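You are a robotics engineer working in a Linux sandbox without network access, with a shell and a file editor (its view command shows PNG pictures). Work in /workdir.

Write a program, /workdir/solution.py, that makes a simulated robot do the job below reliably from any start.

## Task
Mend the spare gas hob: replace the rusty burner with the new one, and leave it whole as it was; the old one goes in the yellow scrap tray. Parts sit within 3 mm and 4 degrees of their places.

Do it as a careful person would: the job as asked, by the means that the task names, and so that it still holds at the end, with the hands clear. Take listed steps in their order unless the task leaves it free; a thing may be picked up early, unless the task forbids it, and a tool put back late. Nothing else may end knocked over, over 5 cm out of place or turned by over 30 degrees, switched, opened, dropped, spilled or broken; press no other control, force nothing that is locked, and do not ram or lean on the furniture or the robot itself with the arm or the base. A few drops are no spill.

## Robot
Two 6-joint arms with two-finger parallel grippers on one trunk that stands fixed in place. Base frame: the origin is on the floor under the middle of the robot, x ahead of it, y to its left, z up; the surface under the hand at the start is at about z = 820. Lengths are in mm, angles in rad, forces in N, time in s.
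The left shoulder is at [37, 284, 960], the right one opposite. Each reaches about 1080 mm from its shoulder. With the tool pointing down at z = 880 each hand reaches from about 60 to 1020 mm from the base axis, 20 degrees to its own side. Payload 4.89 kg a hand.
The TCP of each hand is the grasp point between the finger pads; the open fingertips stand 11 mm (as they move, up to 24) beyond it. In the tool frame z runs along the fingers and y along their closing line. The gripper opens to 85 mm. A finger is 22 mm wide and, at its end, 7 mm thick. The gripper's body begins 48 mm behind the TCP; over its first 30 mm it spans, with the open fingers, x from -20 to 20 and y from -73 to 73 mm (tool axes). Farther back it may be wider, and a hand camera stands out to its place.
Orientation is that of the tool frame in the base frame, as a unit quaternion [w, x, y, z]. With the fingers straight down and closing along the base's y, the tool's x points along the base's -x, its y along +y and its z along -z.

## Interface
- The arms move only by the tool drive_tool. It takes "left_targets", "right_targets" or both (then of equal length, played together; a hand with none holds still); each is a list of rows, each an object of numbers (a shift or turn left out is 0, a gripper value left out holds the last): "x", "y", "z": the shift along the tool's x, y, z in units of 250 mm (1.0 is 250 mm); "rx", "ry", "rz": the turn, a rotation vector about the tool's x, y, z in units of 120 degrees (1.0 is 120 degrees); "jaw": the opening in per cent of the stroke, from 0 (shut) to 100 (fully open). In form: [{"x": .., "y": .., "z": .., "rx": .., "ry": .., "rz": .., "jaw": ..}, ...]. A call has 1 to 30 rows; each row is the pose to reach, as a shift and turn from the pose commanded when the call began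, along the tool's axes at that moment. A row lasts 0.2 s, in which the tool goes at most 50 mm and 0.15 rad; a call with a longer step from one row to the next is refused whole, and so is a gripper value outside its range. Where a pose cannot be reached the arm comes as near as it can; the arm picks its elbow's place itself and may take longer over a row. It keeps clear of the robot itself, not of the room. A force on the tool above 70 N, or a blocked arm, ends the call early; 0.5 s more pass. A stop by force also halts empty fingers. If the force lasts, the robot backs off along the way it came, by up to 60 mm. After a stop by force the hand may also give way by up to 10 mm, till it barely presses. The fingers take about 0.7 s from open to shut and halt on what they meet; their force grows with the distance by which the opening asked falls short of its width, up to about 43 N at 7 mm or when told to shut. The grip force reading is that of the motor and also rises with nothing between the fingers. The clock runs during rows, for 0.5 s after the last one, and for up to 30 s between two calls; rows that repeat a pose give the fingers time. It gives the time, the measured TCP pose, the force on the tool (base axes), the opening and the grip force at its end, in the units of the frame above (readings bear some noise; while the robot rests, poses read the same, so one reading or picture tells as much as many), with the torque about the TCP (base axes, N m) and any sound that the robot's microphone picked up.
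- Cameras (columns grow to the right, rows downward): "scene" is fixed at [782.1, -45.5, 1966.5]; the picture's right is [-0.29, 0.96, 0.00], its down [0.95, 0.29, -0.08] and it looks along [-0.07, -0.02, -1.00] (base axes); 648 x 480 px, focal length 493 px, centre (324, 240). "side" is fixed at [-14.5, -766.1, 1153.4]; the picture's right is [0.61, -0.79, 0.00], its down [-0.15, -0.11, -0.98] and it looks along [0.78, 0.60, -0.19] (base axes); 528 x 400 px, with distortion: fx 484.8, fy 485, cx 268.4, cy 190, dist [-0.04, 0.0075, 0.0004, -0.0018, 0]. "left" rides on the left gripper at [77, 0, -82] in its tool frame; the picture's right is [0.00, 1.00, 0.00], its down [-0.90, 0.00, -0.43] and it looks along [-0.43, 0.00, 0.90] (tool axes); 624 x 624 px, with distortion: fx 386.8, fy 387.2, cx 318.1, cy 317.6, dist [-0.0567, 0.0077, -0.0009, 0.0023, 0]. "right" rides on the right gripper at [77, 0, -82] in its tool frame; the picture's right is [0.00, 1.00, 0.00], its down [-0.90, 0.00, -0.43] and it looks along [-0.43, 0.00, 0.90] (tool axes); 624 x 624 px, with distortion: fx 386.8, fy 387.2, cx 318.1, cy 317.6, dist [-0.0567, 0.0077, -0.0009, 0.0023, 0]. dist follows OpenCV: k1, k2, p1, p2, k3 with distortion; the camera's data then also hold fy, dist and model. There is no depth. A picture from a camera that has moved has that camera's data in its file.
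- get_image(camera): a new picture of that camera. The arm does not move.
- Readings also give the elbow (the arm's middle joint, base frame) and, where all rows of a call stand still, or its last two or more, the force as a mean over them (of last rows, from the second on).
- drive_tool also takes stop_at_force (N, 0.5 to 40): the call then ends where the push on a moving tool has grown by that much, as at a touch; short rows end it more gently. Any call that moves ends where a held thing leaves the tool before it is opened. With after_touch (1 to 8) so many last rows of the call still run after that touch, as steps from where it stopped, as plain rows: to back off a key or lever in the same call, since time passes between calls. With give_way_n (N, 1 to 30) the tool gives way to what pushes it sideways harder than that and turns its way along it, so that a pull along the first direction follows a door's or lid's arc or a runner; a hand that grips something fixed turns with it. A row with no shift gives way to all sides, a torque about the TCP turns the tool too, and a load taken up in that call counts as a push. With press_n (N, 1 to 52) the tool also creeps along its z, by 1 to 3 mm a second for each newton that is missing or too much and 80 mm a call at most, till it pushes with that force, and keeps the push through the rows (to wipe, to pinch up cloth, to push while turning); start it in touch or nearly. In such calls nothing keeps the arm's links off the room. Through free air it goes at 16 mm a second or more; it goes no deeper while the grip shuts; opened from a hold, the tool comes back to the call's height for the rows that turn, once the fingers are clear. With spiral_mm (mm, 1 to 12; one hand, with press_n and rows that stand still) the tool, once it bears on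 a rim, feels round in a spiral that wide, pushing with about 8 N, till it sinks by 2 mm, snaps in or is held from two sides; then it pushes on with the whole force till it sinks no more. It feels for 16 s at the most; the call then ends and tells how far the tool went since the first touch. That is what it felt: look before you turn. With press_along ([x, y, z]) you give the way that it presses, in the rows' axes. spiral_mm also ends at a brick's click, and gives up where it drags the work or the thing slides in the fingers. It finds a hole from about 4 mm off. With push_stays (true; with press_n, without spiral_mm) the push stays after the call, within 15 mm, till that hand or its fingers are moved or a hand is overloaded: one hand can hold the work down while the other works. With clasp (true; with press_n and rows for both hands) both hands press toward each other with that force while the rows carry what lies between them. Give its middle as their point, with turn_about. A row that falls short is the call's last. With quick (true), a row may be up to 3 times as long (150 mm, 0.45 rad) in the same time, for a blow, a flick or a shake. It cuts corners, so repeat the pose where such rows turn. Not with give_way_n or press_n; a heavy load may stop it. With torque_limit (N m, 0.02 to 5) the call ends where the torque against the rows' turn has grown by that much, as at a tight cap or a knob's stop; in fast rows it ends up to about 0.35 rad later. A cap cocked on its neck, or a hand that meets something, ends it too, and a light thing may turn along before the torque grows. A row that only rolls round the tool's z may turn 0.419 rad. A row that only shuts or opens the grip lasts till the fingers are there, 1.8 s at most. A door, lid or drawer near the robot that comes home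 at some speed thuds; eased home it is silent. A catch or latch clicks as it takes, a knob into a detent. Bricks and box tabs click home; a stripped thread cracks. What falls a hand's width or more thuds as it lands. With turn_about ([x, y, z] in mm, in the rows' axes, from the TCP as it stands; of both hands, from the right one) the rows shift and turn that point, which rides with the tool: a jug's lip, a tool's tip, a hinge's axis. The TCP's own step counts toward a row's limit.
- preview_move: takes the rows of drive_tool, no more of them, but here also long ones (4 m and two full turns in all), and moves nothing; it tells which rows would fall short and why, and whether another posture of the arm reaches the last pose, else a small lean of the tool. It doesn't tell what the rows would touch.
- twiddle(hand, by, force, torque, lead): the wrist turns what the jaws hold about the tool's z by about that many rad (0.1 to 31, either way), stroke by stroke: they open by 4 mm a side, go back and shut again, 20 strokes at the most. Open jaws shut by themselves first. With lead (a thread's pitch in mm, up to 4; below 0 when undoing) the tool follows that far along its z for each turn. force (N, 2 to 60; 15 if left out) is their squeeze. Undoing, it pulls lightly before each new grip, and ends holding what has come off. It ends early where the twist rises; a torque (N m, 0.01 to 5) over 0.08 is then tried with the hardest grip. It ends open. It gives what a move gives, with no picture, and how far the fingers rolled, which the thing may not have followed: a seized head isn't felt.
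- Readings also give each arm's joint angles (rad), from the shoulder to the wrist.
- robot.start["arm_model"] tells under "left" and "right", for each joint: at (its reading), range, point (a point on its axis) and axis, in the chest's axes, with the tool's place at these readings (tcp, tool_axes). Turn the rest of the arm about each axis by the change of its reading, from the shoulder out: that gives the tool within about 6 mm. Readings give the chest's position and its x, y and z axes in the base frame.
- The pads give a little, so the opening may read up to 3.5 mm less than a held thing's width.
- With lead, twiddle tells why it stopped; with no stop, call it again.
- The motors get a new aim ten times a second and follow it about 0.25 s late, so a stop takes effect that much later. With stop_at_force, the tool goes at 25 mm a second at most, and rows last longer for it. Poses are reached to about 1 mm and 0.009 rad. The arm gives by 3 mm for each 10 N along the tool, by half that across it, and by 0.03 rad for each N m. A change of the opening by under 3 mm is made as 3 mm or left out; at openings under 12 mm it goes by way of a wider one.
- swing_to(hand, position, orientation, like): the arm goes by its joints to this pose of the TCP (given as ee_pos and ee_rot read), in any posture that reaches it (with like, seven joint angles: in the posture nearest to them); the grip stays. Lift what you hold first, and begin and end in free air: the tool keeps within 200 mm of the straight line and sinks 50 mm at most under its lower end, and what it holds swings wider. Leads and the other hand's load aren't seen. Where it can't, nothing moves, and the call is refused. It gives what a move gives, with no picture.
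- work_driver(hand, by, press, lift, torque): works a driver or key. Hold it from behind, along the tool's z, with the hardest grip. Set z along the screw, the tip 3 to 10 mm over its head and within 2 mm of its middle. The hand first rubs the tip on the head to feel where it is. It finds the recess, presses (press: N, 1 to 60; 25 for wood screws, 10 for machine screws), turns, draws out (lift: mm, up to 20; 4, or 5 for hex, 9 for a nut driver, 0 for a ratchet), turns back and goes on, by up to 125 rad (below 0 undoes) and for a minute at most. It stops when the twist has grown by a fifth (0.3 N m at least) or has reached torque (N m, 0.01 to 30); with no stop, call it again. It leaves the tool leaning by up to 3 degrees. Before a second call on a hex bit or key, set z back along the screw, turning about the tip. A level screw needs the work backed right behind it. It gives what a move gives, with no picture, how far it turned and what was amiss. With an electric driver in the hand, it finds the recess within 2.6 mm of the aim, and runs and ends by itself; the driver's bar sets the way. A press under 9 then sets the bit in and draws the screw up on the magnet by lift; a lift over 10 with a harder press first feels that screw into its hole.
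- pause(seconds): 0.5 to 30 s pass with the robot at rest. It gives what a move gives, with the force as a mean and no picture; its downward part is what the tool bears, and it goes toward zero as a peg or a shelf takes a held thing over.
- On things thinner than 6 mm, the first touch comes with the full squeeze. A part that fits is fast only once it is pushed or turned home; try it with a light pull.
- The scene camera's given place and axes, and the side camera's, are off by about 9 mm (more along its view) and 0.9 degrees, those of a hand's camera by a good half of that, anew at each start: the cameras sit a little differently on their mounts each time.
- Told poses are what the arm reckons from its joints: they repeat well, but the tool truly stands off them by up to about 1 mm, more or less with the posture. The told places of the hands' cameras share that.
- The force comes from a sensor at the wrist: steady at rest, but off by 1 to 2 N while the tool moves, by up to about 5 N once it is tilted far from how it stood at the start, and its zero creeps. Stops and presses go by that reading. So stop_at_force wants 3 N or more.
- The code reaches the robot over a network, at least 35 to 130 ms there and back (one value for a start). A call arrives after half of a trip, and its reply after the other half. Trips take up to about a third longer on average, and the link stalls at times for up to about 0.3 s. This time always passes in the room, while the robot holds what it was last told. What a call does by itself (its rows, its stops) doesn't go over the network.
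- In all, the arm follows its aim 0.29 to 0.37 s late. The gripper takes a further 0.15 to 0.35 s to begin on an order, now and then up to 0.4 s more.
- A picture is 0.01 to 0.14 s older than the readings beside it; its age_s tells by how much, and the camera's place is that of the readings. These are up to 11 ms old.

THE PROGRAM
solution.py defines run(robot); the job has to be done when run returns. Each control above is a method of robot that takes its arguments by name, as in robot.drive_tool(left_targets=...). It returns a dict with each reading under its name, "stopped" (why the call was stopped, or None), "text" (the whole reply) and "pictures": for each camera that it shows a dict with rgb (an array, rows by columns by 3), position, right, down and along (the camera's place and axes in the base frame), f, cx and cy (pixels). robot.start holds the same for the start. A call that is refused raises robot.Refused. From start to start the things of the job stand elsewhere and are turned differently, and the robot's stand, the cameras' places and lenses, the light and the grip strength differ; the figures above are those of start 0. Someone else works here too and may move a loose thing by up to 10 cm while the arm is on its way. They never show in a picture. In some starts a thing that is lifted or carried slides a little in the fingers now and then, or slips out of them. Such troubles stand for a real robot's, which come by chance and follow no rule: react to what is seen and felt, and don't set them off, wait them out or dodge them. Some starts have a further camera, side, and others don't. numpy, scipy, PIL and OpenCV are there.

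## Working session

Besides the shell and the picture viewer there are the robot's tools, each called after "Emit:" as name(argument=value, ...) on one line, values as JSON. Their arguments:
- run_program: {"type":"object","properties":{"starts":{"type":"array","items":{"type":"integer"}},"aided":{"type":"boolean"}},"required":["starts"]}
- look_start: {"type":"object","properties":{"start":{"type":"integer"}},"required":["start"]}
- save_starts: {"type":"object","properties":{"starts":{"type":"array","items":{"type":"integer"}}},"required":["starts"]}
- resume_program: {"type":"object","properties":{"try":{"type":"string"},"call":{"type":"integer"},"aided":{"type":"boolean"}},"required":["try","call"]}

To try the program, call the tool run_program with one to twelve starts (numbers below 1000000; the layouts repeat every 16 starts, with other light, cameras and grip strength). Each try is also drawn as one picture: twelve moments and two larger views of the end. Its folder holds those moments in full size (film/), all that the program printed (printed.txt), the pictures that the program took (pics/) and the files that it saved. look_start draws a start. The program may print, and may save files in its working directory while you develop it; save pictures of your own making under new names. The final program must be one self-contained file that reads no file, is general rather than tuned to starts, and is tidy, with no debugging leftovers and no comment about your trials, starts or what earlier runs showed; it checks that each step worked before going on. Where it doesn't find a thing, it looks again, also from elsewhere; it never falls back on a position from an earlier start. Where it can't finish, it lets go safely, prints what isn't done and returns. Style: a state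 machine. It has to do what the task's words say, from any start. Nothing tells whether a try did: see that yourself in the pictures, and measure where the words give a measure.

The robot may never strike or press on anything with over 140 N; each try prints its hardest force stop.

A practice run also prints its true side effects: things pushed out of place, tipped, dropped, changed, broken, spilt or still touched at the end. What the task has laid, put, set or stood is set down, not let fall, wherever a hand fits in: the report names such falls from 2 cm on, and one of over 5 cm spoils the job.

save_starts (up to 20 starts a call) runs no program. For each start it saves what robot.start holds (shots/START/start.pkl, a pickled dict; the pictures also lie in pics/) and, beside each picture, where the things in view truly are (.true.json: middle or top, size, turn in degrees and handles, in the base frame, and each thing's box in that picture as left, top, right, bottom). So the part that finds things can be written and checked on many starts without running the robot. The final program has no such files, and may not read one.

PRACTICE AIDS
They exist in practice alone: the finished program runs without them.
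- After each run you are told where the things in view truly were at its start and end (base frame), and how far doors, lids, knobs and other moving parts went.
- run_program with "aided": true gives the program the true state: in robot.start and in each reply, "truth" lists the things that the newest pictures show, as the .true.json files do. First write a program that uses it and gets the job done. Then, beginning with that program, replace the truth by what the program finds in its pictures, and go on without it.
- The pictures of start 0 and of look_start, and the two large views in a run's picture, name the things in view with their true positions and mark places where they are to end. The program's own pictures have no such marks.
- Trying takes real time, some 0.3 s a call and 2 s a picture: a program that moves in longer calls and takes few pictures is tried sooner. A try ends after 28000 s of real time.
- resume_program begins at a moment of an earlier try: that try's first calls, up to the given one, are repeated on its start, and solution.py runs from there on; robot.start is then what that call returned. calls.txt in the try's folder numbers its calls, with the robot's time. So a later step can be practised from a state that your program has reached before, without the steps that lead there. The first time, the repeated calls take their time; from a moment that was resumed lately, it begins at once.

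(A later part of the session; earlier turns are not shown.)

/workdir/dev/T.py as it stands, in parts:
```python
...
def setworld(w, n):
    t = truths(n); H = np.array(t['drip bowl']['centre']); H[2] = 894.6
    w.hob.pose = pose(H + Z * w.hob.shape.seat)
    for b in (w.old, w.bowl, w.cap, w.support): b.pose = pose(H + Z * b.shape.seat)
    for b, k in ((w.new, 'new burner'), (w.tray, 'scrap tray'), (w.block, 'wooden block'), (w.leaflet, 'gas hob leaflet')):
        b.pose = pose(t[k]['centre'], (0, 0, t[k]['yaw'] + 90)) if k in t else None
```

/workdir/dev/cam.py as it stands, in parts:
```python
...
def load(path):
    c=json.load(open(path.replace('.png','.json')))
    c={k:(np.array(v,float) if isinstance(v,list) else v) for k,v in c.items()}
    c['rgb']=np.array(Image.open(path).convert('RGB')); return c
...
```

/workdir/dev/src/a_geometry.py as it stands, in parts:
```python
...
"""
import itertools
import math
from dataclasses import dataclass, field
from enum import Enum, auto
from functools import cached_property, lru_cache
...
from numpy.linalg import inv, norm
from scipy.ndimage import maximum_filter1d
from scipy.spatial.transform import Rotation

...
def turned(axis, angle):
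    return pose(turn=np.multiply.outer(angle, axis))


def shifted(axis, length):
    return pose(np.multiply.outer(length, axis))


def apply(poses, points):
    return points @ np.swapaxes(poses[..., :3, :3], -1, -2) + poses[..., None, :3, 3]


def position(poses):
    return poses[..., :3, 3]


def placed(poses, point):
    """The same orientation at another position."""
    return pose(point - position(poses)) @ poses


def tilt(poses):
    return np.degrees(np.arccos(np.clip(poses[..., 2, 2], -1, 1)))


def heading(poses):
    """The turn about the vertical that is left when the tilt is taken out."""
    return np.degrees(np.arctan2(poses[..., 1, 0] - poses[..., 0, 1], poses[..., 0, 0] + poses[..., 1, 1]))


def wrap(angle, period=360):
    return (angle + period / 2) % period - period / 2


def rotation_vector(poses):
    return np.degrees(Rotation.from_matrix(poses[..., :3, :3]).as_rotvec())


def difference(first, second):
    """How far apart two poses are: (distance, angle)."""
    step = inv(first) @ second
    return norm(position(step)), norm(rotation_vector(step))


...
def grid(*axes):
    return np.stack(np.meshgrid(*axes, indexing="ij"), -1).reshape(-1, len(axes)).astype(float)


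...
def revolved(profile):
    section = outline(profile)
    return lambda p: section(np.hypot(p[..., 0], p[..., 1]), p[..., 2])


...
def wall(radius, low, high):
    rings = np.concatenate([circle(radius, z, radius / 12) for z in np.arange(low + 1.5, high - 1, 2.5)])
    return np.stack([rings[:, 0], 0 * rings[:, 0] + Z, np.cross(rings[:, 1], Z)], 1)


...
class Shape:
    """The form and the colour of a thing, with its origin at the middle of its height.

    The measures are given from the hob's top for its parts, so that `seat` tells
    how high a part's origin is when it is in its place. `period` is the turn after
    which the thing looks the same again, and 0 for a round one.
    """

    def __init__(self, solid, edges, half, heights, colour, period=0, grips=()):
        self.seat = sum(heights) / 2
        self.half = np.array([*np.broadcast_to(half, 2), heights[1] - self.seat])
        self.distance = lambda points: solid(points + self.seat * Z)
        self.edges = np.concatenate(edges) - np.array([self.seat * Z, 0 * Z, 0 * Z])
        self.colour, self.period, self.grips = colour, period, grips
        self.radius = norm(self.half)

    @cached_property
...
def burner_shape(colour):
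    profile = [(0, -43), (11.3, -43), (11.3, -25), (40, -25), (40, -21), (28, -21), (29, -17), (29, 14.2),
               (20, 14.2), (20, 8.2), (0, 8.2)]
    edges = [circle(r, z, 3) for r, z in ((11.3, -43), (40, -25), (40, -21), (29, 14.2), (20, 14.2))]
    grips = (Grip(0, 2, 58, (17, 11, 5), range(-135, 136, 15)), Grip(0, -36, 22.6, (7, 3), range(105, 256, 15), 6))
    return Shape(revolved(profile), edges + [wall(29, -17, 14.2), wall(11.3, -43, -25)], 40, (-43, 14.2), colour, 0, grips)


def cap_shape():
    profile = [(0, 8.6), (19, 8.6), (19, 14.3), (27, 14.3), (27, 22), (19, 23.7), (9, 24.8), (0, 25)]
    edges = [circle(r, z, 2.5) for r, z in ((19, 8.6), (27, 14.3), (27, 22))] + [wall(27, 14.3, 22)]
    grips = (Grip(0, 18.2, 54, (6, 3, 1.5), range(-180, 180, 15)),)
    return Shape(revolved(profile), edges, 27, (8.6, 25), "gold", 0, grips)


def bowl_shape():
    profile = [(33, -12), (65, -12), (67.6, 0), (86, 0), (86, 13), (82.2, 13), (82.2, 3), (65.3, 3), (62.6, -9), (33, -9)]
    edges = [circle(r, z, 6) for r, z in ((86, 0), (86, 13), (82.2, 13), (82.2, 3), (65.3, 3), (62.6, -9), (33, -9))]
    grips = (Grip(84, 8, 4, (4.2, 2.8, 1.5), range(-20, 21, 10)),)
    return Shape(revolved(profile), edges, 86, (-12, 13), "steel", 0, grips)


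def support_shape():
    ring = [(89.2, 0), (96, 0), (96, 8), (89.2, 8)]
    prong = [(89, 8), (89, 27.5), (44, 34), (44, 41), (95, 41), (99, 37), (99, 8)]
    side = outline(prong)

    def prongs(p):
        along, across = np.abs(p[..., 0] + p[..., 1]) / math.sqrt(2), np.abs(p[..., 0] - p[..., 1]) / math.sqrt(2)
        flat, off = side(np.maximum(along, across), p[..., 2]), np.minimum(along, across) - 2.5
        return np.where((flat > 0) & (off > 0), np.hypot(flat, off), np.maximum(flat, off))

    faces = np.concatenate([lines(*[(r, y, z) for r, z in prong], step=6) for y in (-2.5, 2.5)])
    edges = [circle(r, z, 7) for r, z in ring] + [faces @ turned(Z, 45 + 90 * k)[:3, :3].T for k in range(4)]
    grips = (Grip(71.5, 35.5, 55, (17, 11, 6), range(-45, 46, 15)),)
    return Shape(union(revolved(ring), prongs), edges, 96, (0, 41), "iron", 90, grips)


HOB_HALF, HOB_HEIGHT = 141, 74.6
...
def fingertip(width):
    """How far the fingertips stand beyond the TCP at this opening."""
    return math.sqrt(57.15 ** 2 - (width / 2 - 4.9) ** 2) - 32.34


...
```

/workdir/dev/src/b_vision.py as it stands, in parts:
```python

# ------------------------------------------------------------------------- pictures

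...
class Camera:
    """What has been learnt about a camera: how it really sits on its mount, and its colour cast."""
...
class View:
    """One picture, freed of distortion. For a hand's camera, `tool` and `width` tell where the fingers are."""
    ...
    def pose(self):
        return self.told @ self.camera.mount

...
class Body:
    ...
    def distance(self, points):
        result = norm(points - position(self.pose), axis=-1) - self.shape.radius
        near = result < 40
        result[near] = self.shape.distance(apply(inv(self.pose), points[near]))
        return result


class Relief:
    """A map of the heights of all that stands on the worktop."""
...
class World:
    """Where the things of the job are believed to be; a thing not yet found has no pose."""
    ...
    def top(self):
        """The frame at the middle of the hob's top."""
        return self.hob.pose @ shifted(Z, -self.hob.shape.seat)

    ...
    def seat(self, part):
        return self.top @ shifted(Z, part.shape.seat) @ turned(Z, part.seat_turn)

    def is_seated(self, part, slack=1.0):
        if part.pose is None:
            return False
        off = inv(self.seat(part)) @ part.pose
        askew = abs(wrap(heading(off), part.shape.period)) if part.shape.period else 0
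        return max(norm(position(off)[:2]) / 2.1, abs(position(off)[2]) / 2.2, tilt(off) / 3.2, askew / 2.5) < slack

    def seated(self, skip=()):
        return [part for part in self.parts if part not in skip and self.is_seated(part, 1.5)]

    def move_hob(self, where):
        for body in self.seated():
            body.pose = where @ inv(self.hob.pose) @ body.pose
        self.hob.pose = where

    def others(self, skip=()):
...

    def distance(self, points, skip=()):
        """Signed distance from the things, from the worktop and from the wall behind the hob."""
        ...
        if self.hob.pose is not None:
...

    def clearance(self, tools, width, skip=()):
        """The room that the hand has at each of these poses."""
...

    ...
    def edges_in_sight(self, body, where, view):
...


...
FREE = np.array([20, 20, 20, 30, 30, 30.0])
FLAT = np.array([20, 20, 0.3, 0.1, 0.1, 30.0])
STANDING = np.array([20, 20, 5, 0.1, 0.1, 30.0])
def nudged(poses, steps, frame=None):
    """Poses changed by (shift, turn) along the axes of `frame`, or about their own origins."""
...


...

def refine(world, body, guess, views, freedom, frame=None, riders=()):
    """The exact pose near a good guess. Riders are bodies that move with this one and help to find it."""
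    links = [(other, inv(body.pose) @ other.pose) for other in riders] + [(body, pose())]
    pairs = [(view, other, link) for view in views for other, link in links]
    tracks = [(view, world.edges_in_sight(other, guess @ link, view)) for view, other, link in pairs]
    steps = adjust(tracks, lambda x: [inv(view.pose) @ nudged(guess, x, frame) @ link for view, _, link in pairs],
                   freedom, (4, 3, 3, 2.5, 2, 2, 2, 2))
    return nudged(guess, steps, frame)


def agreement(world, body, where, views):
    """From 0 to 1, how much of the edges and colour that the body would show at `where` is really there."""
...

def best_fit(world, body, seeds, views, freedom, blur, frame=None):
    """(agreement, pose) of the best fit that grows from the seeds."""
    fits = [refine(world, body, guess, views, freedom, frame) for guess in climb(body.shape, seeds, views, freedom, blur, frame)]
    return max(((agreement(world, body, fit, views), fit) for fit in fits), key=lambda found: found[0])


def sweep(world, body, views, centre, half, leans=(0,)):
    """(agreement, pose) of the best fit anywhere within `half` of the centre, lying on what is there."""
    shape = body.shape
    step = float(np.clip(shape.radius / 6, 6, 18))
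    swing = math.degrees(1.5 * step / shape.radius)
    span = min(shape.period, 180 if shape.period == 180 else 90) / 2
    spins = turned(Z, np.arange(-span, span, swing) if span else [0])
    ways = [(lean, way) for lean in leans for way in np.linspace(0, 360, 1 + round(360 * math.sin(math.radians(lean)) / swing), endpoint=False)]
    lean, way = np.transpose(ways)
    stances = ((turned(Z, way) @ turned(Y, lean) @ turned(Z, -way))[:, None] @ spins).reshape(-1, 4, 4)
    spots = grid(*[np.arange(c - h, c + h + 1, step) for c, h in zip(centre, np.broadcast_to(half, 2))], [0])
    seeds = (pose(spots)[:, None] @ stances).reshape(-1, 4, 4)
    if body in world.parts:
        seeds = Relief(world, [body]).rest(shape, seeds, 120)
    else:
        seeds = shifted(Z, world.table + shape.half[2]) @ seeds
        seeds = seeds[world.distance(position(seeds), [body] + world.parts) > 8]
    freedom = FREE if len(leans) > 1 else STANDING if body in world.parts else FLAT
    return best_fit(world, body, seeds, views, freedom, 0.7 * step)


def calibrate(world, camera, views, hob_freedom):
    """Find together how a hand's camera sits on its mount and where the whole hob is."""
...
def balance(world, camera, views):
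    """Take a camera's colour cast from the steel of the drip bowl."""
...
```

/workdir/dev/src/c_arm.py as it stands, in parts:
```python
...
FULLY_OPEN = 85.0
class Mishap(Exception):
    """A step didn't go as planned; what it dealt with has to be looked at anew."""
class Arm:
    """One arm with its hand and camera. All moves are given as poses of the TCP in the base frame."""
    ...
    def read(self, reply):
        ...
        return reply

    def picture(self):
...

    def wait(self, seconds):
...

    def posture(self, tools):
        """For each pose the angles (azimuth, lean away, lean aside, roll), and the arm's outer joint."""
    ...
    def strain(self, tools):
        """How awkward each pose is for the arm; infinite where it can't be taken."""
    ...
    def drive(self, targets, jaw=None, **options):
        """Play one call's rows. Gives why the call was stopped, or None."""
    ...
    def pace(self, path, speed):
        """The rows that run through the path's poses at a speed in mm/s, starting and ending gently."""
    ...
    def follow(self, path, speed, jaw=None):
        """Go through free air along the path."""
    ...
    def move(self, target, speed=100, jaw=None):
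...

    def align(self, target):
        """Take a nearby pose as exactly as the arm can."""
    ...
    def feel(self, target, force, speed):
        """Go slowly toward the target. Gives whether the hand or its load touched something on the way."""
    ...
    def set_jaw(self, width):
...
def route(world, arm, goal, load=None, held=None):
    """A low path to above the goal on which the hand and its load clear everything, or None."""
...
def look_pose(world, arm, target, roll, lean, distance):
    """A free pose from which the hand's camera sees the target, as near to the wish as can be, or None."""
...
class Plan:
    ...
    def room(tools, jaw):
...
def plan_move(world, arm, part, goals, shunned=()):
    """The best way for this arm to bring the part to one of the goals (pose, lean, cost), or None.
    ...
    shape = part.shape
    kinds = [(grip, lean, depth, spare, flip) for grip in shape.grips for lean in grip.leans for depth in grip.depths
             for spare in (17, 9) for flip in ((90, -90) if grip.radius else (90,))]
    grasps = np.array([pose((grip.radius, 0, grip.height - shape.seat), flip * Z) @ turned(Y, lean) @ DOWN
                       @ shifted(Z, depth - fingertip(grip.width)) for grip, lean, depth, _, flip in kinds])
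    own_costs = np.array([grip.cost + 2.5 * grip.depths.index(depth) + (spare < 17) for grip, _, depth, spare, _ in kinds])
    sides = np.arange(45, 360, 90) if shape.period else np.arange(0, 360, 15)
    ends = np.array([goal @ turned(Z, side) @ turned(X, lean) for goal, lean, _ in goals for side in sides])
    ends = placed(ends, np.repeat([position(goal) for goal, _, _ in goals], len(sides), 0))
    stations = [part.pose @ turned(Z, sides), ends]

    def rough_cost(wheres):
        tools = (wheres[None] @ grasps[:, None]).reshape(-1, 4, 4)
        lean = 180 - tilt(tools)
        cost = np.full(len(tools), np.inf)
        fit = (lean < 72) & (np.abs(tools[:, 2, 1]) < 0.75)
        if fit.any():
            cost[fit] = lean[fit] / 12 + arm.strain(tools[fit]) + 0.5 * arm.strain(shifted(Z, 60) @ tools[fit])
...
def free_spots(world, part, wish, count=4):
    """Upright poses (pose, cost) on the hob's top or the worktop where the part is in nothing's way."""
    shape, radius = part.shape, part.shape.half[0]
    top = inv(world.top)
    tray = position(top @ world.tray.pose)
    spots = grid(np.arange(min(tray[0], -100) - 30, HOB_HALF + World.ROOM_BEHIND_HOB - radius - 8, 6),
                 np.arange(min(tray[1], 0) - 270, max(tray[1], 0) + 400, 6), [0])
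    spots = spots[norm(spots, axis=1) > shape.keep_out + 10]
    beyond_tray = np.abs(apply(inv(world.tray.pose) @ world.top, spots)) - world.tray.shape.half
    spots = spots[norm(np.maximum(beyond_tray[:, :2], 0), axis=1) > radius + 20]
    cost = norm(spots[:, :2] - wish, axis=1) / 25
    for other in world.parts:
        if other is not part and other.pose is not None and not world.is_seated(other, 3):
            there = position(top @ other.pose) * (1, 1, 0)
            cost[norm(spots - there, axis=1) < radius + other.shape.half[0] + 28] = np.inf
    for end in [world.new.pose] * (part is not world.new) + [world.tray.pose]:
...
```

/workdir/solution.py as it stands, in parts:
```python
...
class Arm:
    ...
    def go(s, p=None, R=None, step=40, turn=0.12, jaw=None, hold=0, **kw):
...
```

```bash
cd /workdir/dev/src; python - <<'EOF'
s=open('a_geometry.py').read()
s=s.replace("""    def __init__(self, solid, edges, half, heights, colour, period=0, grips=()):
""","""    def __init__(self, solid, edges, half, heights, colour, period=0, grips=(), keep_out=0, footing=0, gap=0):
""")
s=s.replace("""        self.radius = norm(self.half)
""","""        self.keep_out, self.footing, self.gap = keep_out, footing, gap
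        self.radius = norm(self.half)
""")
s=s.replace("""    which the thing looks the same again, and 0 for a round one.
""","""    which the thing looks the same again, and 0 for a round one. A part laid aside
    stays `keep_out` from the hob's middle, on ground that is level within `footing`;
    it is carried `gap` clear of other things.
""")
s=s.replace("""    return Shape(revolved(profile), edges + [wall(29, -17, 14.2), wall(11.3, -43, -25)], 40, (-43, 14.2), colour, 0, grips)""",
"""    edges += [wall(29, -17, 14.2), wall(11.3, -43, -25)]
    return Shape(revolved(profile), edges, 40, (-43, 14.2), colour, 0, grips, keep_out=128, footing=24, gap=8)""")
s=s.replace('"gold", 0, grips)','"gold", 0, grips, keep_out=126, footing=32, gap=7)')
s=s.replace('"steel", 0, grips)','"steel", 0, grips, keep_out=128, footing=30, gap=9)')
s=s.replace('"iron", 90, grips)','"iron", 90, grips,\n                 keep_out=230, footing=96, gap=14)')
s=s.replace("from scipy.ndimage import maximum_filter1d\n","")
s=s.replace("import itertools\nimport math\n","import itertools\nimport math\nfrom collections import Counter\n")
open('a_geometry.py','w').write(s)

s=open('c_arm.py').read()
s=s.replace("""    ends = placed(ends, np.repeat([position(goal) for goal, _, _ in goals], len(sides), 0))
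""","")
s=s.replace("""    tray = position(top @ world.tray.pose)
    spots = grid(np.arange(min(tray[0], -100) - 30, HOB_HALF + World.ROOM_BEHIND_HOB - radius - 8, 6),
                 np.arange(min(tray[1], 0) - 270, max(tray[1], 0) + 400, 6), [0])
""","""    taken = np.concatenate([apply(top @ body.pose, body.shape.skin[:200])[:, 1] for body in world.others([part])])
    spots = grid(np.arange(-HOB_HALF - 9, HOB_HALF + World.ROOM_BEHIND_HOB - radius - 8, 6),
                 np.arange(taken.min(), taken.max(), 6), [0])
""")
open('c_arm.py','w').write(s)

s=open('b_vision.py').read()
s=s.replace("def refine(world, body, guess, views, freedom, frame=None, riders=()):","def refine(world, body, guess, views, freedom, frame=None, riders=(), reaches=(4, 3, 3, 2.5, 2, 2, 2, 2)):")
s=s.replace("freedom, (4, 3, 3, 2.5, 2, 2, 2, 2))","freedom, reaches)")
s=s.replace("""    return max(((agreement(world, body, fit, views), fit) for fit in fits), key=lambda found: found[0])
""","""    best = max(Fit(agreement(world, body, fit, views), fit) for fit in fits)
    if body.pose is not None:
        twist, period = heading(inv(body.pose) @ best.pose), body.shape.period
        best.pose = best.pose @ turned(Z, (wrap(twist, period) if period else 0) - twist)
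    return best
""")
s=s.replace('''    """(agreement, pose) of the best fit that grows from the seeds."""''','''    """The best fit that grows from the seeds. Of the turns that look alike, it has the one last believed."""''')
s=s.replace('''def best_fit(''','''@dataclass(order=True)
class Fit:
    score: float
    pose: np.ndarray = field(compare=False)


def best_fit(''')
s=s.replace('(agreement, pose) of the best fit anywhere','The best fit anywhere')
open('b_vision.py','w').write(s)
EOF
cat > d_job.py <<'EOF'


# ----------------------------------------------------------------- the state machine

class State(Enum):
    SURVEY = auto()
    CHOOSE = auto()
    APPROACH = auto()
    GRASP = auto()
    CARRY = auto()
    SET_DOWN = auto()
    CHECK = auto()
    RECOVER = auto()
    INSPECT = auto()
    GIVE_UP = auto()
    END = auto()


class Place(Enum):
    ASIDE = "out of the way"
    TRAY = "in the scrap tray"
    SEAT = "in its place on the hob"


class Impasse(Exception):
    """The job can't be finished."""


SURE, FOUND, HINT = 0.55, 0.4, 0.2      # levels of agreement between a shape and the pictures
ANY_LEAN = (0, 15, 32, 50, 70, 90, 107, 130, 155, 180)
SMALL_LEAN = (0, 8, 16, 25, 35, 48)
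NEAR = np.array([2, 2, 2, 3, 3, 3.0])


class Job:
    MOST_MOVES, MOST_MISHAPS_IN_A_ROW = 36, 9

    def __init__(self, robot):
        self.robot, self.world = robot, World()
        self.left, self.right = Arm(robot, "left"), Arm(robot, "right")
        self.scene = Camera("scene")
        self.stack = [self.world.new, self.world.bowl, self.world.cap, self.world.support]
        self.arm = self.right
        self.part = self.place = self.plan = None
        self.held = None        # the part's pose in the tool's frame while it is in the hand
        self.shunned = []       # tool poses at which a grasp has failed
        self.moves, self.mishaps = Counter(), 0

    def run(self):
        state = State.SURVEY
        while state is not State.END:
            try:
                state = getattr(self, state.name.lower())()
            except Mishap as mishap:
                print(f"{state.name.lower()}: {mishap}")
                self.mishaps += 1
                state = State.RECOVER if self.mishaps <= self.MOST_MISHAPS_IN_A_ROW else State.GIVE_UP
            except Impasse as impasse:
                print(f"{state.name.lower()}: {impasse}")
                state = State.GIVE_UP

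    # ---- moving and looking

    def travel(self, arm, goal, jaw=FULLY_OPEN):
        """Bring an empty hand to a pose, over whatever is between; the other arm makes room."""
        if arm is not self.arm:
            self.travel(self.arm, self.arm.home)
            self.arm = arm
        if max(difference(arm.tool, goal)) < 2 and abs(arm.width - jaw) < 2:
            return
        path = route(self.world, arm, goal)
        if path is None and goal is not arm.home:
            self.travel(arm, arm.home)
            path = route(self.world, arm, goal)
        if path is None:
            raise Mishap(f"the {arm.side} arm has no free way")
        if difference(arm.tool, path[0])[0] > 10:
            arm.move(path[0], 150)
        steep = difference(path[-1], goal)[0] > 6
        arm.follow(path if steep else [*path[:-1], goal], 200, jaw)
        if steep:
            arm.move(goal, 100)

    def handier(self, target):
        """The arm that gets at this point more easily."""
        def effort(arm):
            return norm(target[:2] - arm.base[:2]) - 60 * (arm is self.arm)
        return min(self.left, self.right, key=effort)

    def look(self, arm, target, distance=230, wishes=((-45, 0), (45, 15))):
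        """Pictures of a point from several sides; a wish is the (roll, lean) of the hand."""
        views, roll_now = [], arm.posture(arm.tool[None])[0][0, 3]
        for roll, lean in wishes[::1 if roll_now < 0 else -1]:
            tool = look_pose(self.world, arm, target, roll, lean, distance)
            if tool is not None:
                self.travel(arm, tool)
                views.append(arm.picture())
        return views

    def overview(self):
        """The scene camera's picture, with both arms out of its way."""
        for arm in (self.arm, self.left, self.right):
            self.travel(arm, arm.home)
        return View(self.scene, self.robot.get_image(camera="scene")["pictures"]["scene"])

    def leans(self, body):
        if body not in self.world.parts:
            return (0,)
        return SMALL_LEAN if body.shape.radius > 60 else ANY_LEAN

    def track(self, body, views):
        """Update the place of the hob or the tray from pictures that show some of it."""
        world = self.world
        if sum(len(world.edges_in_sight(body, body.pose, view)) for view in views) < 25:
            return
        where = refine(world, body, body.pose, views, FLAT / (8, 8, 1, 1, 1, 40), reaches=(10, 7, 5, 3, 2, 2))
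        fit = Fit(agreement(world, body, where, views), where)
        if fit.score < FOUND:
            other = sweep(world, body, views, position(body.pose), 110)
            fit = other if other.score > max(FOUND, fit.score + 0.2) else fit
        if body is world.hob:
            world.move_hob(fit.pose)
            world.move_hob(refine(world, body, body.pose, views, FLAT / (20, 20, 1, 1, 1, 60),
                                  riders=world.seated([self.part]), reaches=(2.5, 2, 2, 2)))
        else:
            body.pose = fit.pose

    def hints(self, body):
        """Guesses at where a thing is that isn't where it should be, from ever wider searches."""
        world = self.world
        if body.pose is not None:
            centre = position(body.pose)
            views = self.look(self.handier(centre), centre, 340)
            if views:
                yield sweep(world, body, views, centre, 125, self.leans(body))
        yield sweep(world, body, [self.overview()], (800, -100), (250, 750), self.leans(body)[:1])
        targets = grid([700, 850], np.arange(-700, 501, 200), [world.table + 40])
        for target in sorted(targets, key=lambda t: norm(t - position(self.arm.tool if body.pose is None else body.pose))):
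            views = self.look(self.handier(target), target, 360)
            if views:
                yield sweep(world, body, views, target, 120, self.leans(body))

    def examine(self, body, guess, views):
        """The best fit near a guess, in close pictures."""
        world = self.world
        if not views:
            return Fit(0, guess)
        if body not in world.parts:
            return best_fit(world, body, guess[None], views, FLAT, 6)
        self.track(world.hob, views)
        fit = best_fit(world, body, guess[None], views, FREE, 2.5)
        if fit.score < SURE or difference(fit.pose, guess)[1] > 5 or tilt(fit.pose) > 5:
            fit = max(fit, sweep(world, body, views, position(guess), 24, self.leans(body)))
        return fit

    def locate(self, body, arm=None, views=None):
        """Find a thing exactly: first where it is believed to be, then wherever it may have got to."""
        fit = Fit(0, body.pose)
        if body.pose is not None:
            centre = position(body.pose)
            views = views or self.look(arm or self.handier(centre), centre)
            fit = self.examine(body, body.pose, views)
        for count, hint in enumerate(self.hints(body) if fit.score < SURE else ()):
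            if hint.score > HINT:
                body.pose, centre = hint.pose, position(hint.pose)
                closer = self.look(self.handier(centre), centre, 230, ((-25, 20), (65, 0)))
                other = self.examine(body, hint.pose, closer)
                fit, views = (other, closer) if other > fit else (fit, views)
                body.pose = fit.pose
            if fit.score > FOUND or count >= 3 and fit.score > 1.5 * HINT:
                break
        if fit.score < 1.5 * HINT:
            raise Impasse(f"the {body.name} is nowhere to be seen")
        body.pose = fit.pose
        if body in self.world.parts and tilt(body.pose) < 3.2:
            self.level(body, views)

    def level(self, part, views):
        """Sharpen the pose of a part that lies flat, by the height of what it lies on."""
        world = self.world
        flat = pose(position(part.pose), heading(part.pose) * Z)
        rest = world.seat(part) if world.is_seated(part) else Relief(world, [part]).rest(part.shape, flat[None], 3000)[0]
        rise = position(rest)[2] - position(flat)[2]
        if abs(rise) < 2.5:
            part.pose = refine(world, part, shifted(Z, rise) @ flat, views, FLAT)
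        elif part.shape.radius < 60 and norm(position(inv(world.top) @ flat)[:2]) > 10:
            part.pose = refine(world, part, flat, views, STANDING)

    def watch_load(self):
        """See how the part now sits in the fingers."""
        arm, part, plan, world = self.arm, self.part, self.plan, self.world
        view = arm.picture()
        if not self.is_holding():
            raise Mishap(f"the {part.name} has left the fingers")
        part.pose = arm.tool @ self.held
        pinch = arm.tool @ shifted(Z, fingertip(plan.grip.width) - min(plan.depth, 8))
        freedom = np.array([10, 0.4, 10, 15 if plan.grip.radius else 1.5, 15, 2])
        sways = np.arange(-30, 31, 5) if plan.grip.radius else [0]
        seeds = nudged(part.pose, grid([-6, 0, 6], [0], np.arange(-4, 13, 4), sways, np.arange(-24, 25, 8), [0]), pinch)
        kept = refine(world, part, part.pose, [view], freedom / (25, 1, 25, 15, 15, 2), pinch)
        slid = best_fit(world, part, seeds, [view], freedom, 3, pinch)
        part.pose = slid.pose if slid.score > max(agreement(world, part, kept, [view]) + 0.04, HINT) else kept
        self.held = inv(arm.tool) @ part.pose
        return view

    def is_holding(self):
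        width = self.plan.grip.width
        return self.arm.width > max(width - 14, 1.2)

    # ---- deciding

    def is_scrapped(self):
        world = self.world
        if world.old.pose is None or world.tray.pose is None:
            return False
        skin = apply(inv(world.tray.pose) @ world.old.pose, world.old.shape.skin)
        return (np.abs(skin[:, :2]) < world.tray.shape.half[:2]).all() and skin[:, 2].min() < -6

    def is_aside(self, part):
        world = self.world
        off_tray = world.tray.distance(apply(part.pose, part.shape.skin[:500])).min() > 5
        steady = tilt(part.pose) < 6 or part is world.cap
        return off_tray and steady and norm(position(inv(world.top) @ part.pose)[:2]) > part.shape.keep_out

    def is_fitted(self, part):
        """Whether a part is in its place; after several tries at it, a near miss will do."""
        return self.world.is_seated(part, 1 if self.moves[part, Place.SEAT] < 3 else 1.3)

    def next_task(self):
        """The hob is stripped from the top down to the first part that is amiss, and built up from there."""
        amiss = [index for index, part in enumerate(self.stack) if not self.is_fitted(part)]
        for part in reversed(self.stack[amiss[0] + 1:] if amiss else []):
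            if not self.is_aside(part):
                return part, Place.ASIDE
        if not self.is_scrapped():
            return self.world.old, Place.TRAY
        return (self.stack[amiss[0]], Place.SEAT) if amiss else (None, None)

    def spots(self, part, place):
        """Upright poses (pose, cost) in which the part would be at that place."""
        world = self.world
        if place is Place.SEAT:
            return [(world.seat(part), 0)]
        if place is Place.TRAY:
            floor = position(world.tray.pose) + (4 - world.tray.shape.half[2] + part.shape.half[2]) * Z
            return [(pose(floor), 0)]
        tray = position(inv(world.top) @ world.tray.pose)
        away = np.sign(tray[1])
        wishes = {world.support: (-138, tray[1] + 200 * away), world.bowl: (-100, -100 * away), world.cap: (-102, 102 * away)}
        return free_spots(world, part, wishes.get(part, position(inv(world.top) @ part.pose)[:2]))

    def best_plan(self, part, place, leans=(0,)):
        goals = []
        for (spot, cost), lean in itertools.product(self.spots(part, place), leans):
            rise = -apply(turned(X, lean), part.shape.skin)[:, 2].min() - part.shape.half[2] if lean else 0
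            goals.append((shifted(Z, rise) @ spot, lean, cost + abs(lean) / 4))
        plans = [plan_move(self.world, arm, part, goals, self.shunned) for arm in (self.right, self.left) if goals]
        return min(filter(None, plans), key=lambda plan: plan.cost + 1.5 * (plan.arm is not self.arm), default=None)

    # ---- the states

    def survey(self):
        """Find everything, and learn how the cameras sit by looking at the whole hob."""
        world = self.world
        view = self.overview()
        if world.hob.pose is None:
            fit = sweep(world, world.hob, [view], (850, 0), (300, 550))
            world.hob.pose = fit.pose
            if fit.score < HINT:
                world.hob.pose = None
                self.locate(world.hob)
            for part in (world.old, world.bowl, world.cap, world.support):
                part.pose = world.seat(part)
        balance(world, self.scene, [view])
        seen_at = best_fit(world, world.hob, world.hob.pose[None], [view], FLAT, 10).pose
        for body in (world.leaflet, world.tray, world.new, world.block):
            fit = sweep(world, body, [view], position(seen_at), (230, 800))
            body.pose = fit.pose if fit.score > (0.3 if body is world.block else FOUND) else None

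        wishes = ((-75, 0), (-35, 25), (0, 0), (35, 35), (75, 10))
        for arm, freedom in ((self.right, (15, 15, 1.5, 0.15, 0.15, 3)), (self.left, (0.7, 0.7, 0.4, 0.1, 0.1, 0.2))):
            views = self.look(arm, position(world.top), 290, wishes)
            if len(views) < 3:
                raise Impasse(f"the {arm.side} hand can't get a look at the hob")
            if arm is self.right:
                world.move_hob(best_fit(world, world.hob, world.hob.pose[None], views, STANDING, 14).pose)
            calibrate(world, arm.camera, views, np.array(freedom))
            balance(world, arm.camera, views)
            if agreement(world, world.hob, world.hob.pose, views) < SURE:
                raise Mishap("the pictures of the hob don't agree")
            if arm is self.right:
                world.move_hob(pose(position(world.hob.pose), heading(world.hob.pose) * Z))
                correction = world.hob.pose @ inv(seen_at)
                self.scene.mount = inv(view.told) @ correction @ view.pose
                for body in world.others([world.hob] + world.seated()):
                    body.pose = correction @ body.pose
                found = sweep(world, world.support, views, position(world.top), 0)
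                world.support.seat_turn = heading(inv(world.top) @ found.pose)
                world.support.pose = world.seat(world.support)
        self.locate(world.new)
        if world.tray.pose is None:
            self.locate(world.tray)
        return State.CHOOSE

    def choose(self):
        world = self.world
        self.part, self.place = part, place = self.next_task()
        if part is None:
            return State.INSPECT
        if sum(self.moves.values()) >= self.MOST_MOVES:
            raise Impasse("too many moves have been made")
        if place is Place.TRAY:
            self.locate(world.tray)
        if part is world.new and not self.moves[part, place]:
            self.locate(part)
        self.plan = self.best_plan(part, place)
        if self.plan is None:
            askew = [lean for lean in (-105, -70, -55, -30, 0, 30, 55, 70, 105) if abs(lean) < max(tilt(part.pose) - 45, 1)]
            self.plan = self.best_plan(part, place, ANY_LEAN + tuple(-a for a in ANY_LEAN)) if place is Place.TRAY else None
            if self.plan is None:
                self.place, self.plan = Place.ASIDE, self.best_plan(part, Place.ASIDE, askew)
        if self.plan is None:
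            raise Mishap(f"no way is seen to take the {part.name}")
        return State.APPROACH

    def approach(self):
        """Hover over the part and see that it still lies as it did."""
        world, part, plan = self.world, self.part, self.plan
        self.travel(plan.arm, part.pose @ plan.grasp @ shifted(Z, -36), plan.opening)
        view = self.arm.picture()
        self.track(world.hob, [view])
        fit = best_fit(world, part, part.pose[None], [view], FLAT if tilt(part.pose) < 1 else NEAR, 3)
        if fit.score < 1.5 * HINT or difference(fit.pose, part.pose)[0] > 6:
            raise Mishap(f"the {part.name} isn't where it was")
        part.pose = fit.pose
        return State.GRASP

    def grasp(self):
        arm, part, plan = self.arm, self.part, self.plan
        target = part.pose @ plan.grasp
        self.shunned.append(target)
        arm.align(target @ shifted(Z, -22))
        if arm.feel(target, 6, 20) and difference(arm.tool, target)[0] > 2.5:
            raise Mishap(f"the fingers met something on their way to the {part.name}")
        for back in (0, 1.2, 2.4):
            arm.align(target @ shifted(Z, -back))
            arm.set_jaw(0)
            if arm.width < plan.grip.width + 2:
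                break
            arm.set_jaw(plan.opening)
        if not max(plan.grip.width - 3.6, 1.5) < arm.width < plan.grip.width + 2:
            raise Mishap(f"the fingers closed to {arm.width:.0f} mm on the {part.name}")
        self.shunned.pop()
        self.held = pose(position(inv(arm.tool) @ target) * (1, 0, 1)) @ inv(plan.grasp)
        self.moves[part, self.place] += 1
        return State.CARRY

    def release_pose(self):
        """Where the tool has to be for the part to be at its goal. A part that hangs far askew is left to level itself."""
        plan = self.plan
        tool = plan.goal @ inv(self.held)
        if difference(tool, plan.goal @ plan.grasp)[1] < 16 and np.isfinite(self.arm.strain(tool[None]))[0]:
            return tool
        if self.place is Place.SEAT:
            spots = self.spots(self.part, Place.ASIDE)
            if spots:
                self.place, plan.goal = Place.ASIDE, placed(plan.goal, position(spots[0][0]))
        return plan.goal @ plan.grasp

    def carry(self):
        """Carry the part low and in short legs, with a look at it after each."""
        arm, part = self.arm, self.part
        for leg in range(20):
            path = route(self.world, arm, self.release_pose(), part, self.held)
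            if path is None:
                raise Mishap(f"there is no free way for the {part.name}")
            rise = difference(arm.tool, path[0])[0]
            if rise > 3:
                arm.move(path[0], 40)
            if leg or rise <= 3:
                if len(path) < 18:
                    arm.follow(path, 70)
                    return State.SET_DOWN
                arm.follow(path[:13], 70)
            self.watch_load()
        raise Mishap(f"the {part.name} doesn't get to its goal")

    def set_down(self):
        """Line the part up by sight, lower it till it touches, and let go."""
        arm, part, plan, world = self.arm, self.part, self.plan, self.world
        base = world.tray if self.place is Place.TRAY else world.hob
        shifts = [0 * X] * 2 + [1.4 * turned(Z, angle)[:3, 0] for angle in (0, 180, 90, 270, 45, 225, 135, 315)] + [0 * X]
        start = position(arm.tool)[2]
        for attempt, shift in enumerate(shifts):
            if attempt < 2:
                view, before = self.watch_load(), base.pose
                self.track(base, [view])
                if self.place is not Place.ASIDE:
                    plan.goal = base.pose @ inv(before) @ plan.goal
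            target = pose(shift) @ self.release_pose()
            if norm(position(target)[:2] - position(arm.tool)[:2]) > 12:
                return State.CARRY
            arm.align(placed(target, np.append(position(target)[:2], position(arm.tool)[2])))
            arm.feel(shifted(Z, -12) @ target, 7 if self.place is Place.SEAT else 4, 10)
            if self.place is not Place.SEAT or position(arm.tool)[2] - position(target)[2] < 2.3 or attempt == len(shifts) - 1:
                break
            arm.move(shifted(Z, start - position(arm.tool)[2] if attempt == 0 else 4) @ arm.tool, 40)
        self.let_go()
        return State.CHECK

    def let_go(self):
        arm = self.arm
        self.part.pose, self.held = arm.tool @ self.held, None
        arm.set_jaw(self.plan.opening)
        arm.move(arm.tool @ shifted(Z, -36), 60)

    def check(self):
        self.locate(self.part, self.arm)
        self.mishaps, self.shunned = 0, []
        return State.CHOOSE

    def lay_down(self):
        """Empty the hand: lower what it still holds till that touches, or note where it fell."""
        arm, world, part = self.arm, self.world, self.part
        arm.wait(1.5)
        if self.is_holding():
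            arm.feel(placed(arm.tool, np.append(position(arm.tool)[:2], world.table + 10)), 4, 15)
            self.let_go()
        else:
            part.pose = Relief(world, [part]).rest(part.shape, (arm.tool @ self.held)[None], 1000)[0]
            self.held = None

    def recover(self):
        """Get the hand free, then look again at the part and at those that it may have struck."""
        world, part = self.world, self.part
        if part is None:
            return State.SURVEY if not self.moves else State.CHOOSE
        was_carried = self.held is not None
        if was_carried:
            self.lay_down()
        arm = self.arm
        if world.clearance(arm.tool, arm.width) < 40:
            if not was_carried and self.plan:
                arm.set_jaw(self.plan.opening)
            arm.drive(arm.pace([arm.tool @ shifted(Z, -40)], 60))
        last_seen = position(part.pose)
        self.locate(part)
        if was_carried:
            for other in world.parts + [world.tray]:
                reach = part.shape.radius + other.shape.radius + 10
                near = min(norm(position(other.pose) - spot) for spot in (last_seen, position(part.pose))) < reach
                covered = other in (world.old, world.new) and world.is_seated(other)
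                if other is not part and near and not covered:
                    self.locate(other)
        return State.CHOOSE

    def inspect(self):
        """A last look at the hob and the tray."""
        world = self.world
        views = self.look(self.right, position(world.top), 230, ((-60, 20), (10, 0), (60, 20)))
        for self.part in (world.support, world.bowl, world.cap):
            self.locate(self.part, views=views)
        views = self.look(self.handier(position(world.tray.pose)), position(world.tray.pose))
        for self.part in (world.tray, world.old):
            self.locate(self.part, views=views)
        self.part = None
        if self.next_task()[0] is not None:
            return State.CHOOSE
        self.travel(self.arm, self.arm.home)
        print("The hob is whole again with the new burner, and the rusty one is in the scrap tray.")
        return State.END

    def give_up(self):
        try:
            if self.held is not None:
                self.lay_down()
            self.travel(self.arm, self.arm.home)
        except Mishap as mishap:
            print(f"giving up: {mishap}")
        if not self.is_scrapped():
            print(f"Not done: the rusty burner isn't {Place.TRAY.value}.")
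        for part in self.stack:
            if not self.is_fitted(part):
                print(f"Not done: the {part.name} isn't {Place.SEAT.value}.")
        return State.END


def run(robot):
    Job(robot).run()
EOF
cat > z_debug.py <<'EOF'


# ======== DEBUG (never in the final file)
import time as _time, pickle as _pickle, traceback as _tb, os as _os
np.set_printoptions(precision=1, suppress=True, linewidth=200)
_LOG = []; _TRUTH = {}; _DUMP = []; _T0 = _time.process_time(); _CLOCK = [0, 0]
_print = print
def log(*a): _LOG.append(f'[{_CLOCK[1]}|{_CLOCK[0]:.0f}s|{_time.process_time() - _T0:.0f}] ' + ' '.join(str(x) for x in a))
def print(*a): log('>>', *a); _print(f'[{_CLOCK[1]}]', *[str(x)[:110] for x in a])
class _Spy:
    def __init__(s, r): s.r = r; s.start = r.start; s.Refused = r.Refused; s.note(r.start)
    def note(s, o):
        for t in o.get('truth') or []:
            if 'centre' in t: _TRUTH[t['name'].replace('gas hob leaflet', 'leaflet').replace('spare gas', 'gas')] = dict(t, call=_CLOCK[1])
        _CLOCK[0] = o['clock']; return o
    def __getattr__(s, k):
        def f(**kw):
            _CLOCK[1] += 1
            return s.note(getattr(s.r, k)(**kw))
        return f
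def _vs(body):
    if body.pose is None: return f'{body.name}: None'
    t = _TRUTH.get(body.name); s = f'{body.name[:9]} {position(body.pose)} tilt {tilt(body.pose):.1f} hd {heading(body.pose):.1f}'
    if t and t['call'] > _CLOCK[1] - 12:
        c = np.array(t['centre'], float)
        s += f" | err {position(body.pose) - c} ttilt {t.get('tilt')} tyaw {t.get('yaw', -90) + 90}"
    return s
def _wrap(cls, name, after):
    old = getattr(cls, name)
    def new(self, *a, **k):
        r = old(self, *a, **k); after(self, r, *a, **k); return r
    setattr(cls, name, new)
_oldinit = View.__init__
def _vinit(self, camera, picture, tool=None, width=None):
    _oldinit(self, camera, picture, tool, width); self.call = _CLOCK[1]
    _DUMP.append(dict(call=_CLOCK[1], cam=camera.name, tool=tool, width=width, mount=camera.mount, cast=camera.cast,
                      poses={b.name: b.pose for b in _JOB[0].world.bodies}, truth={k: v for k, v in _TRUTH.items() if v['call'] == _CLOCK[1]}))
View.__init__ = _vinit
_JOB = []
_bf = best_fit
def best_fit(world, body, seeds, views, freedom, blur, frame=None):
    f = _bf(world, body, seeds, views, freedom, blur, frame)
    log(f'     fit {body.name[:9]} n{len(seeds)} v{[v.call for v in views]} {f.score:.2f}', position(f.pose), f'tilt {tilt(f.pose):.1f}'); return f
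_wrap(Job, 'locate', lambda s, r, b, *a, **k: log('  located', _vs(b)))
_wrap(Job, 'track', lambda s, r, b, v: log('    track', _vs(b), f'{agreement(s.world, b, b.pose, v):.2f}'))
_wrap(Job, 'watch_load', lambda s, r: log('  load', _vs(s.part), 'slid', position(s.held @ s.plan.grasp), rotation_vector(s.held @ s.plan.grasp), 'w', s.arm.width, f'{agreement(s.world, s.part, s.part.pose, [r]):.2f}'))
_wrap(Arm, 'feel', lambda s, r, t, *a: log('  feel', r, position(s.tool) - position(t)))
def _chosen(s, r):
    if r is State.APPROACH:
        p = s.plan; a = p.arm.posture(np.array([s.part.pose @ p.grasp, p.goal @ p.grasp]))[0]
        log(f'TASK {s.part.name} -> {s.place.name} {p.arm.side} cost {p.cost:.1f} depth {p.depth} open {p.opening} goal', position(inv(s.world.top) @ p.goal), f'tilt {tilt(p.goal):.0f} hd {heading(p.goal):.0f}', a[0].round(), a[1].round())
_wrap(Job, 'choose', _chosen)
_wrap(Job, 'approach', lambda s, r: log('  hover', _vs(s.part)))
_wrap(Job, 'grasp', lambda s, r: log('  grasped w', s.arm.width, position(s.held @ s.plan.grasp)))
def _surveyed(s, r):
    for a in (s.right, s.left): log('mount', a.side, position(a.camera.mount), rotation_vector(a.camera.mount).round(2).tolist(), a.camera.cast.round(2).tolist())
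    for b in s.world.bodies[:4]: log('   ', _vs(b))
    log('seat_turn', s.world.support.seat_turn)
_wrap(Job, 'survey', _surveyed)
def run(robot):
    job = Job(_Spy(robot)); _JOB.append(job)
    try:
        if 'EXPERIMENT' in globals(): EXPERIMENT(job)
        else: job.run()
    except Exception: log(_tb.format_exc()); _print(_tb.format_exc()[-900:])
    _print(f'moves {sum(job.moves.values())} cpu {_time.process_time() - _T0:.0f}')
    open('log.txt', 'w').write('\n'.join(_LOG) + '\n'); _pickle.dump(_DUMP, open('dump.pkl', 'wb'))
EOF
cd ..; cat > build.sh <<'EOF'
#!/bin/bash
# build.sh final | debug [experiment.py]
cd /workdir/dev
cat src/[a-y]_*.py > /workdir/solution.py
[ "$1" = final ] || cat src/z_debug.py $2 >> /workdir/solution.py
python -m py_compile /workdir/solution.py && wc -l /workdir/solution.py
EOF
chmod +x build.sh; ./build.sh debug; rm -rf /workdir/__pycache__
cat > t3.py <<'EOF'
from T import *
class R: 
    Refused=Exception
for n in range(16):
    r=R(); r.start=pickle.load(open(f'/workdir/shots/{n}/start.pkl','rb'))
    j=Job(r); w=j.world; setworld(w,n)
    if w.tray.pose is None: w.tray.pose=w.top@pose((-110,-310,-74.6+15))
    if w.leaflet.pose is None: w.leaflet.pose=w.top@pose((70,-390,-74.6+132.5))
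    print('==',n,position(w.top)[:2],'new',position(inv(w.top)@w.new.pose))
    for k in range(9):
        part,place=j.next_task()
        if part is None: break
        t=time.time(); p=j.best_plan(part,place); t1=time.time()-t
        if p is None: print('  NO PLAN',part.name); break
        a=p.arm.posture(np.array([part.pose@p.grasp,p.goal@p.grasp]))[0]
        p.arm.tool=part.pose@p.grasp; p.arm.width=p.grip.width; t=time.time()
        path=route(w,p.arm,p.goal@p.grasp,part,inv(p.grasp)); j.arm=p.arm
        if n in (0,) or part in (w.new,) or place is Place.ASIDE and part is w.bowl or path is None:
          print(f'  {part.name[:6]} {place.name} {p.arm.side} c{p.cost:.1f} d{p.depth} o{p.opening}',position(inv(w.top)@p.goal).round(),f'hd {heading(p.goal):.0f}',a[0,1:].round(),a[1,1:].round(),f'{t1:.1f}s', 'NOPATH' if path is None else (len(path), round(position(path@inv(p.grasp))[:,2].max()-part.shape.half[2]-894.6), round(time.time()-t,1)))
        part.pose=p.goal
EOF
python t3.py
```

```text
1599 /workdir/solution.py
== 0 [801. -50.] new [ 84.  298.  -46.6]
  pan su ASIDE right c4.6 d11 o72 [-138. -509.  -54.] hd -90 [ 0.  0. 23.] [  0.  -0. -26.] 0.4s (57, 42, 1.0)
  NO PLAN flame cap
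== 1 [ 801. -150.] new [-161.   206.   -46.6]
  NO PLAN flame cap
== 2 [ 901. -150.] new [-160.   202.   -46.6]
  NO PLAN flame cap
== 3 [801. -50.] new [-28.  233.  -40.6]
  NO PLAN flame cap
== 4 [801. -50.] new [-11.  223.  -46.6]
  NO PLAN flame cap
== 5 [ 851. -150.] new [-72.  345.  -40.6]
  NO PLAN flame cap
== 6 [801. -50.] new [ 67.  235.  -46.6]
  NO PLAN flame cap
== 7 [801. -50.] new [-65.  218.  -40.6]
  NO PLAN flame cap
== 8 [801. -50.] new [-16.  225.  -46.6]
  NO PLAN flame cap
== 9 [ 851. -100.] new [-57.  277.  -40.6]
  NO PLAN flame cap
== 10 [801. -50.] new [  6.  230.  -46.6]
  NO PLAN flame cap
== 11 [801. -50.] new [ 28.  250.  -46.6]
  NO PLAN flame cap
== 12 [ 801. -150.] new [120.  232.  -46.6]
  NO PLAN flame cap
== 13 [801. -50.] new [  6.  200.  -40.6]
  NO PLAN flame cap
== 14 [801. -50.] new [ 54.  265.  -46.6]
  NO PLAN flame cap
== 15 [ 851. -100.] new [ 63.  287.  -46.6]
  NO PLAN flame cap
```

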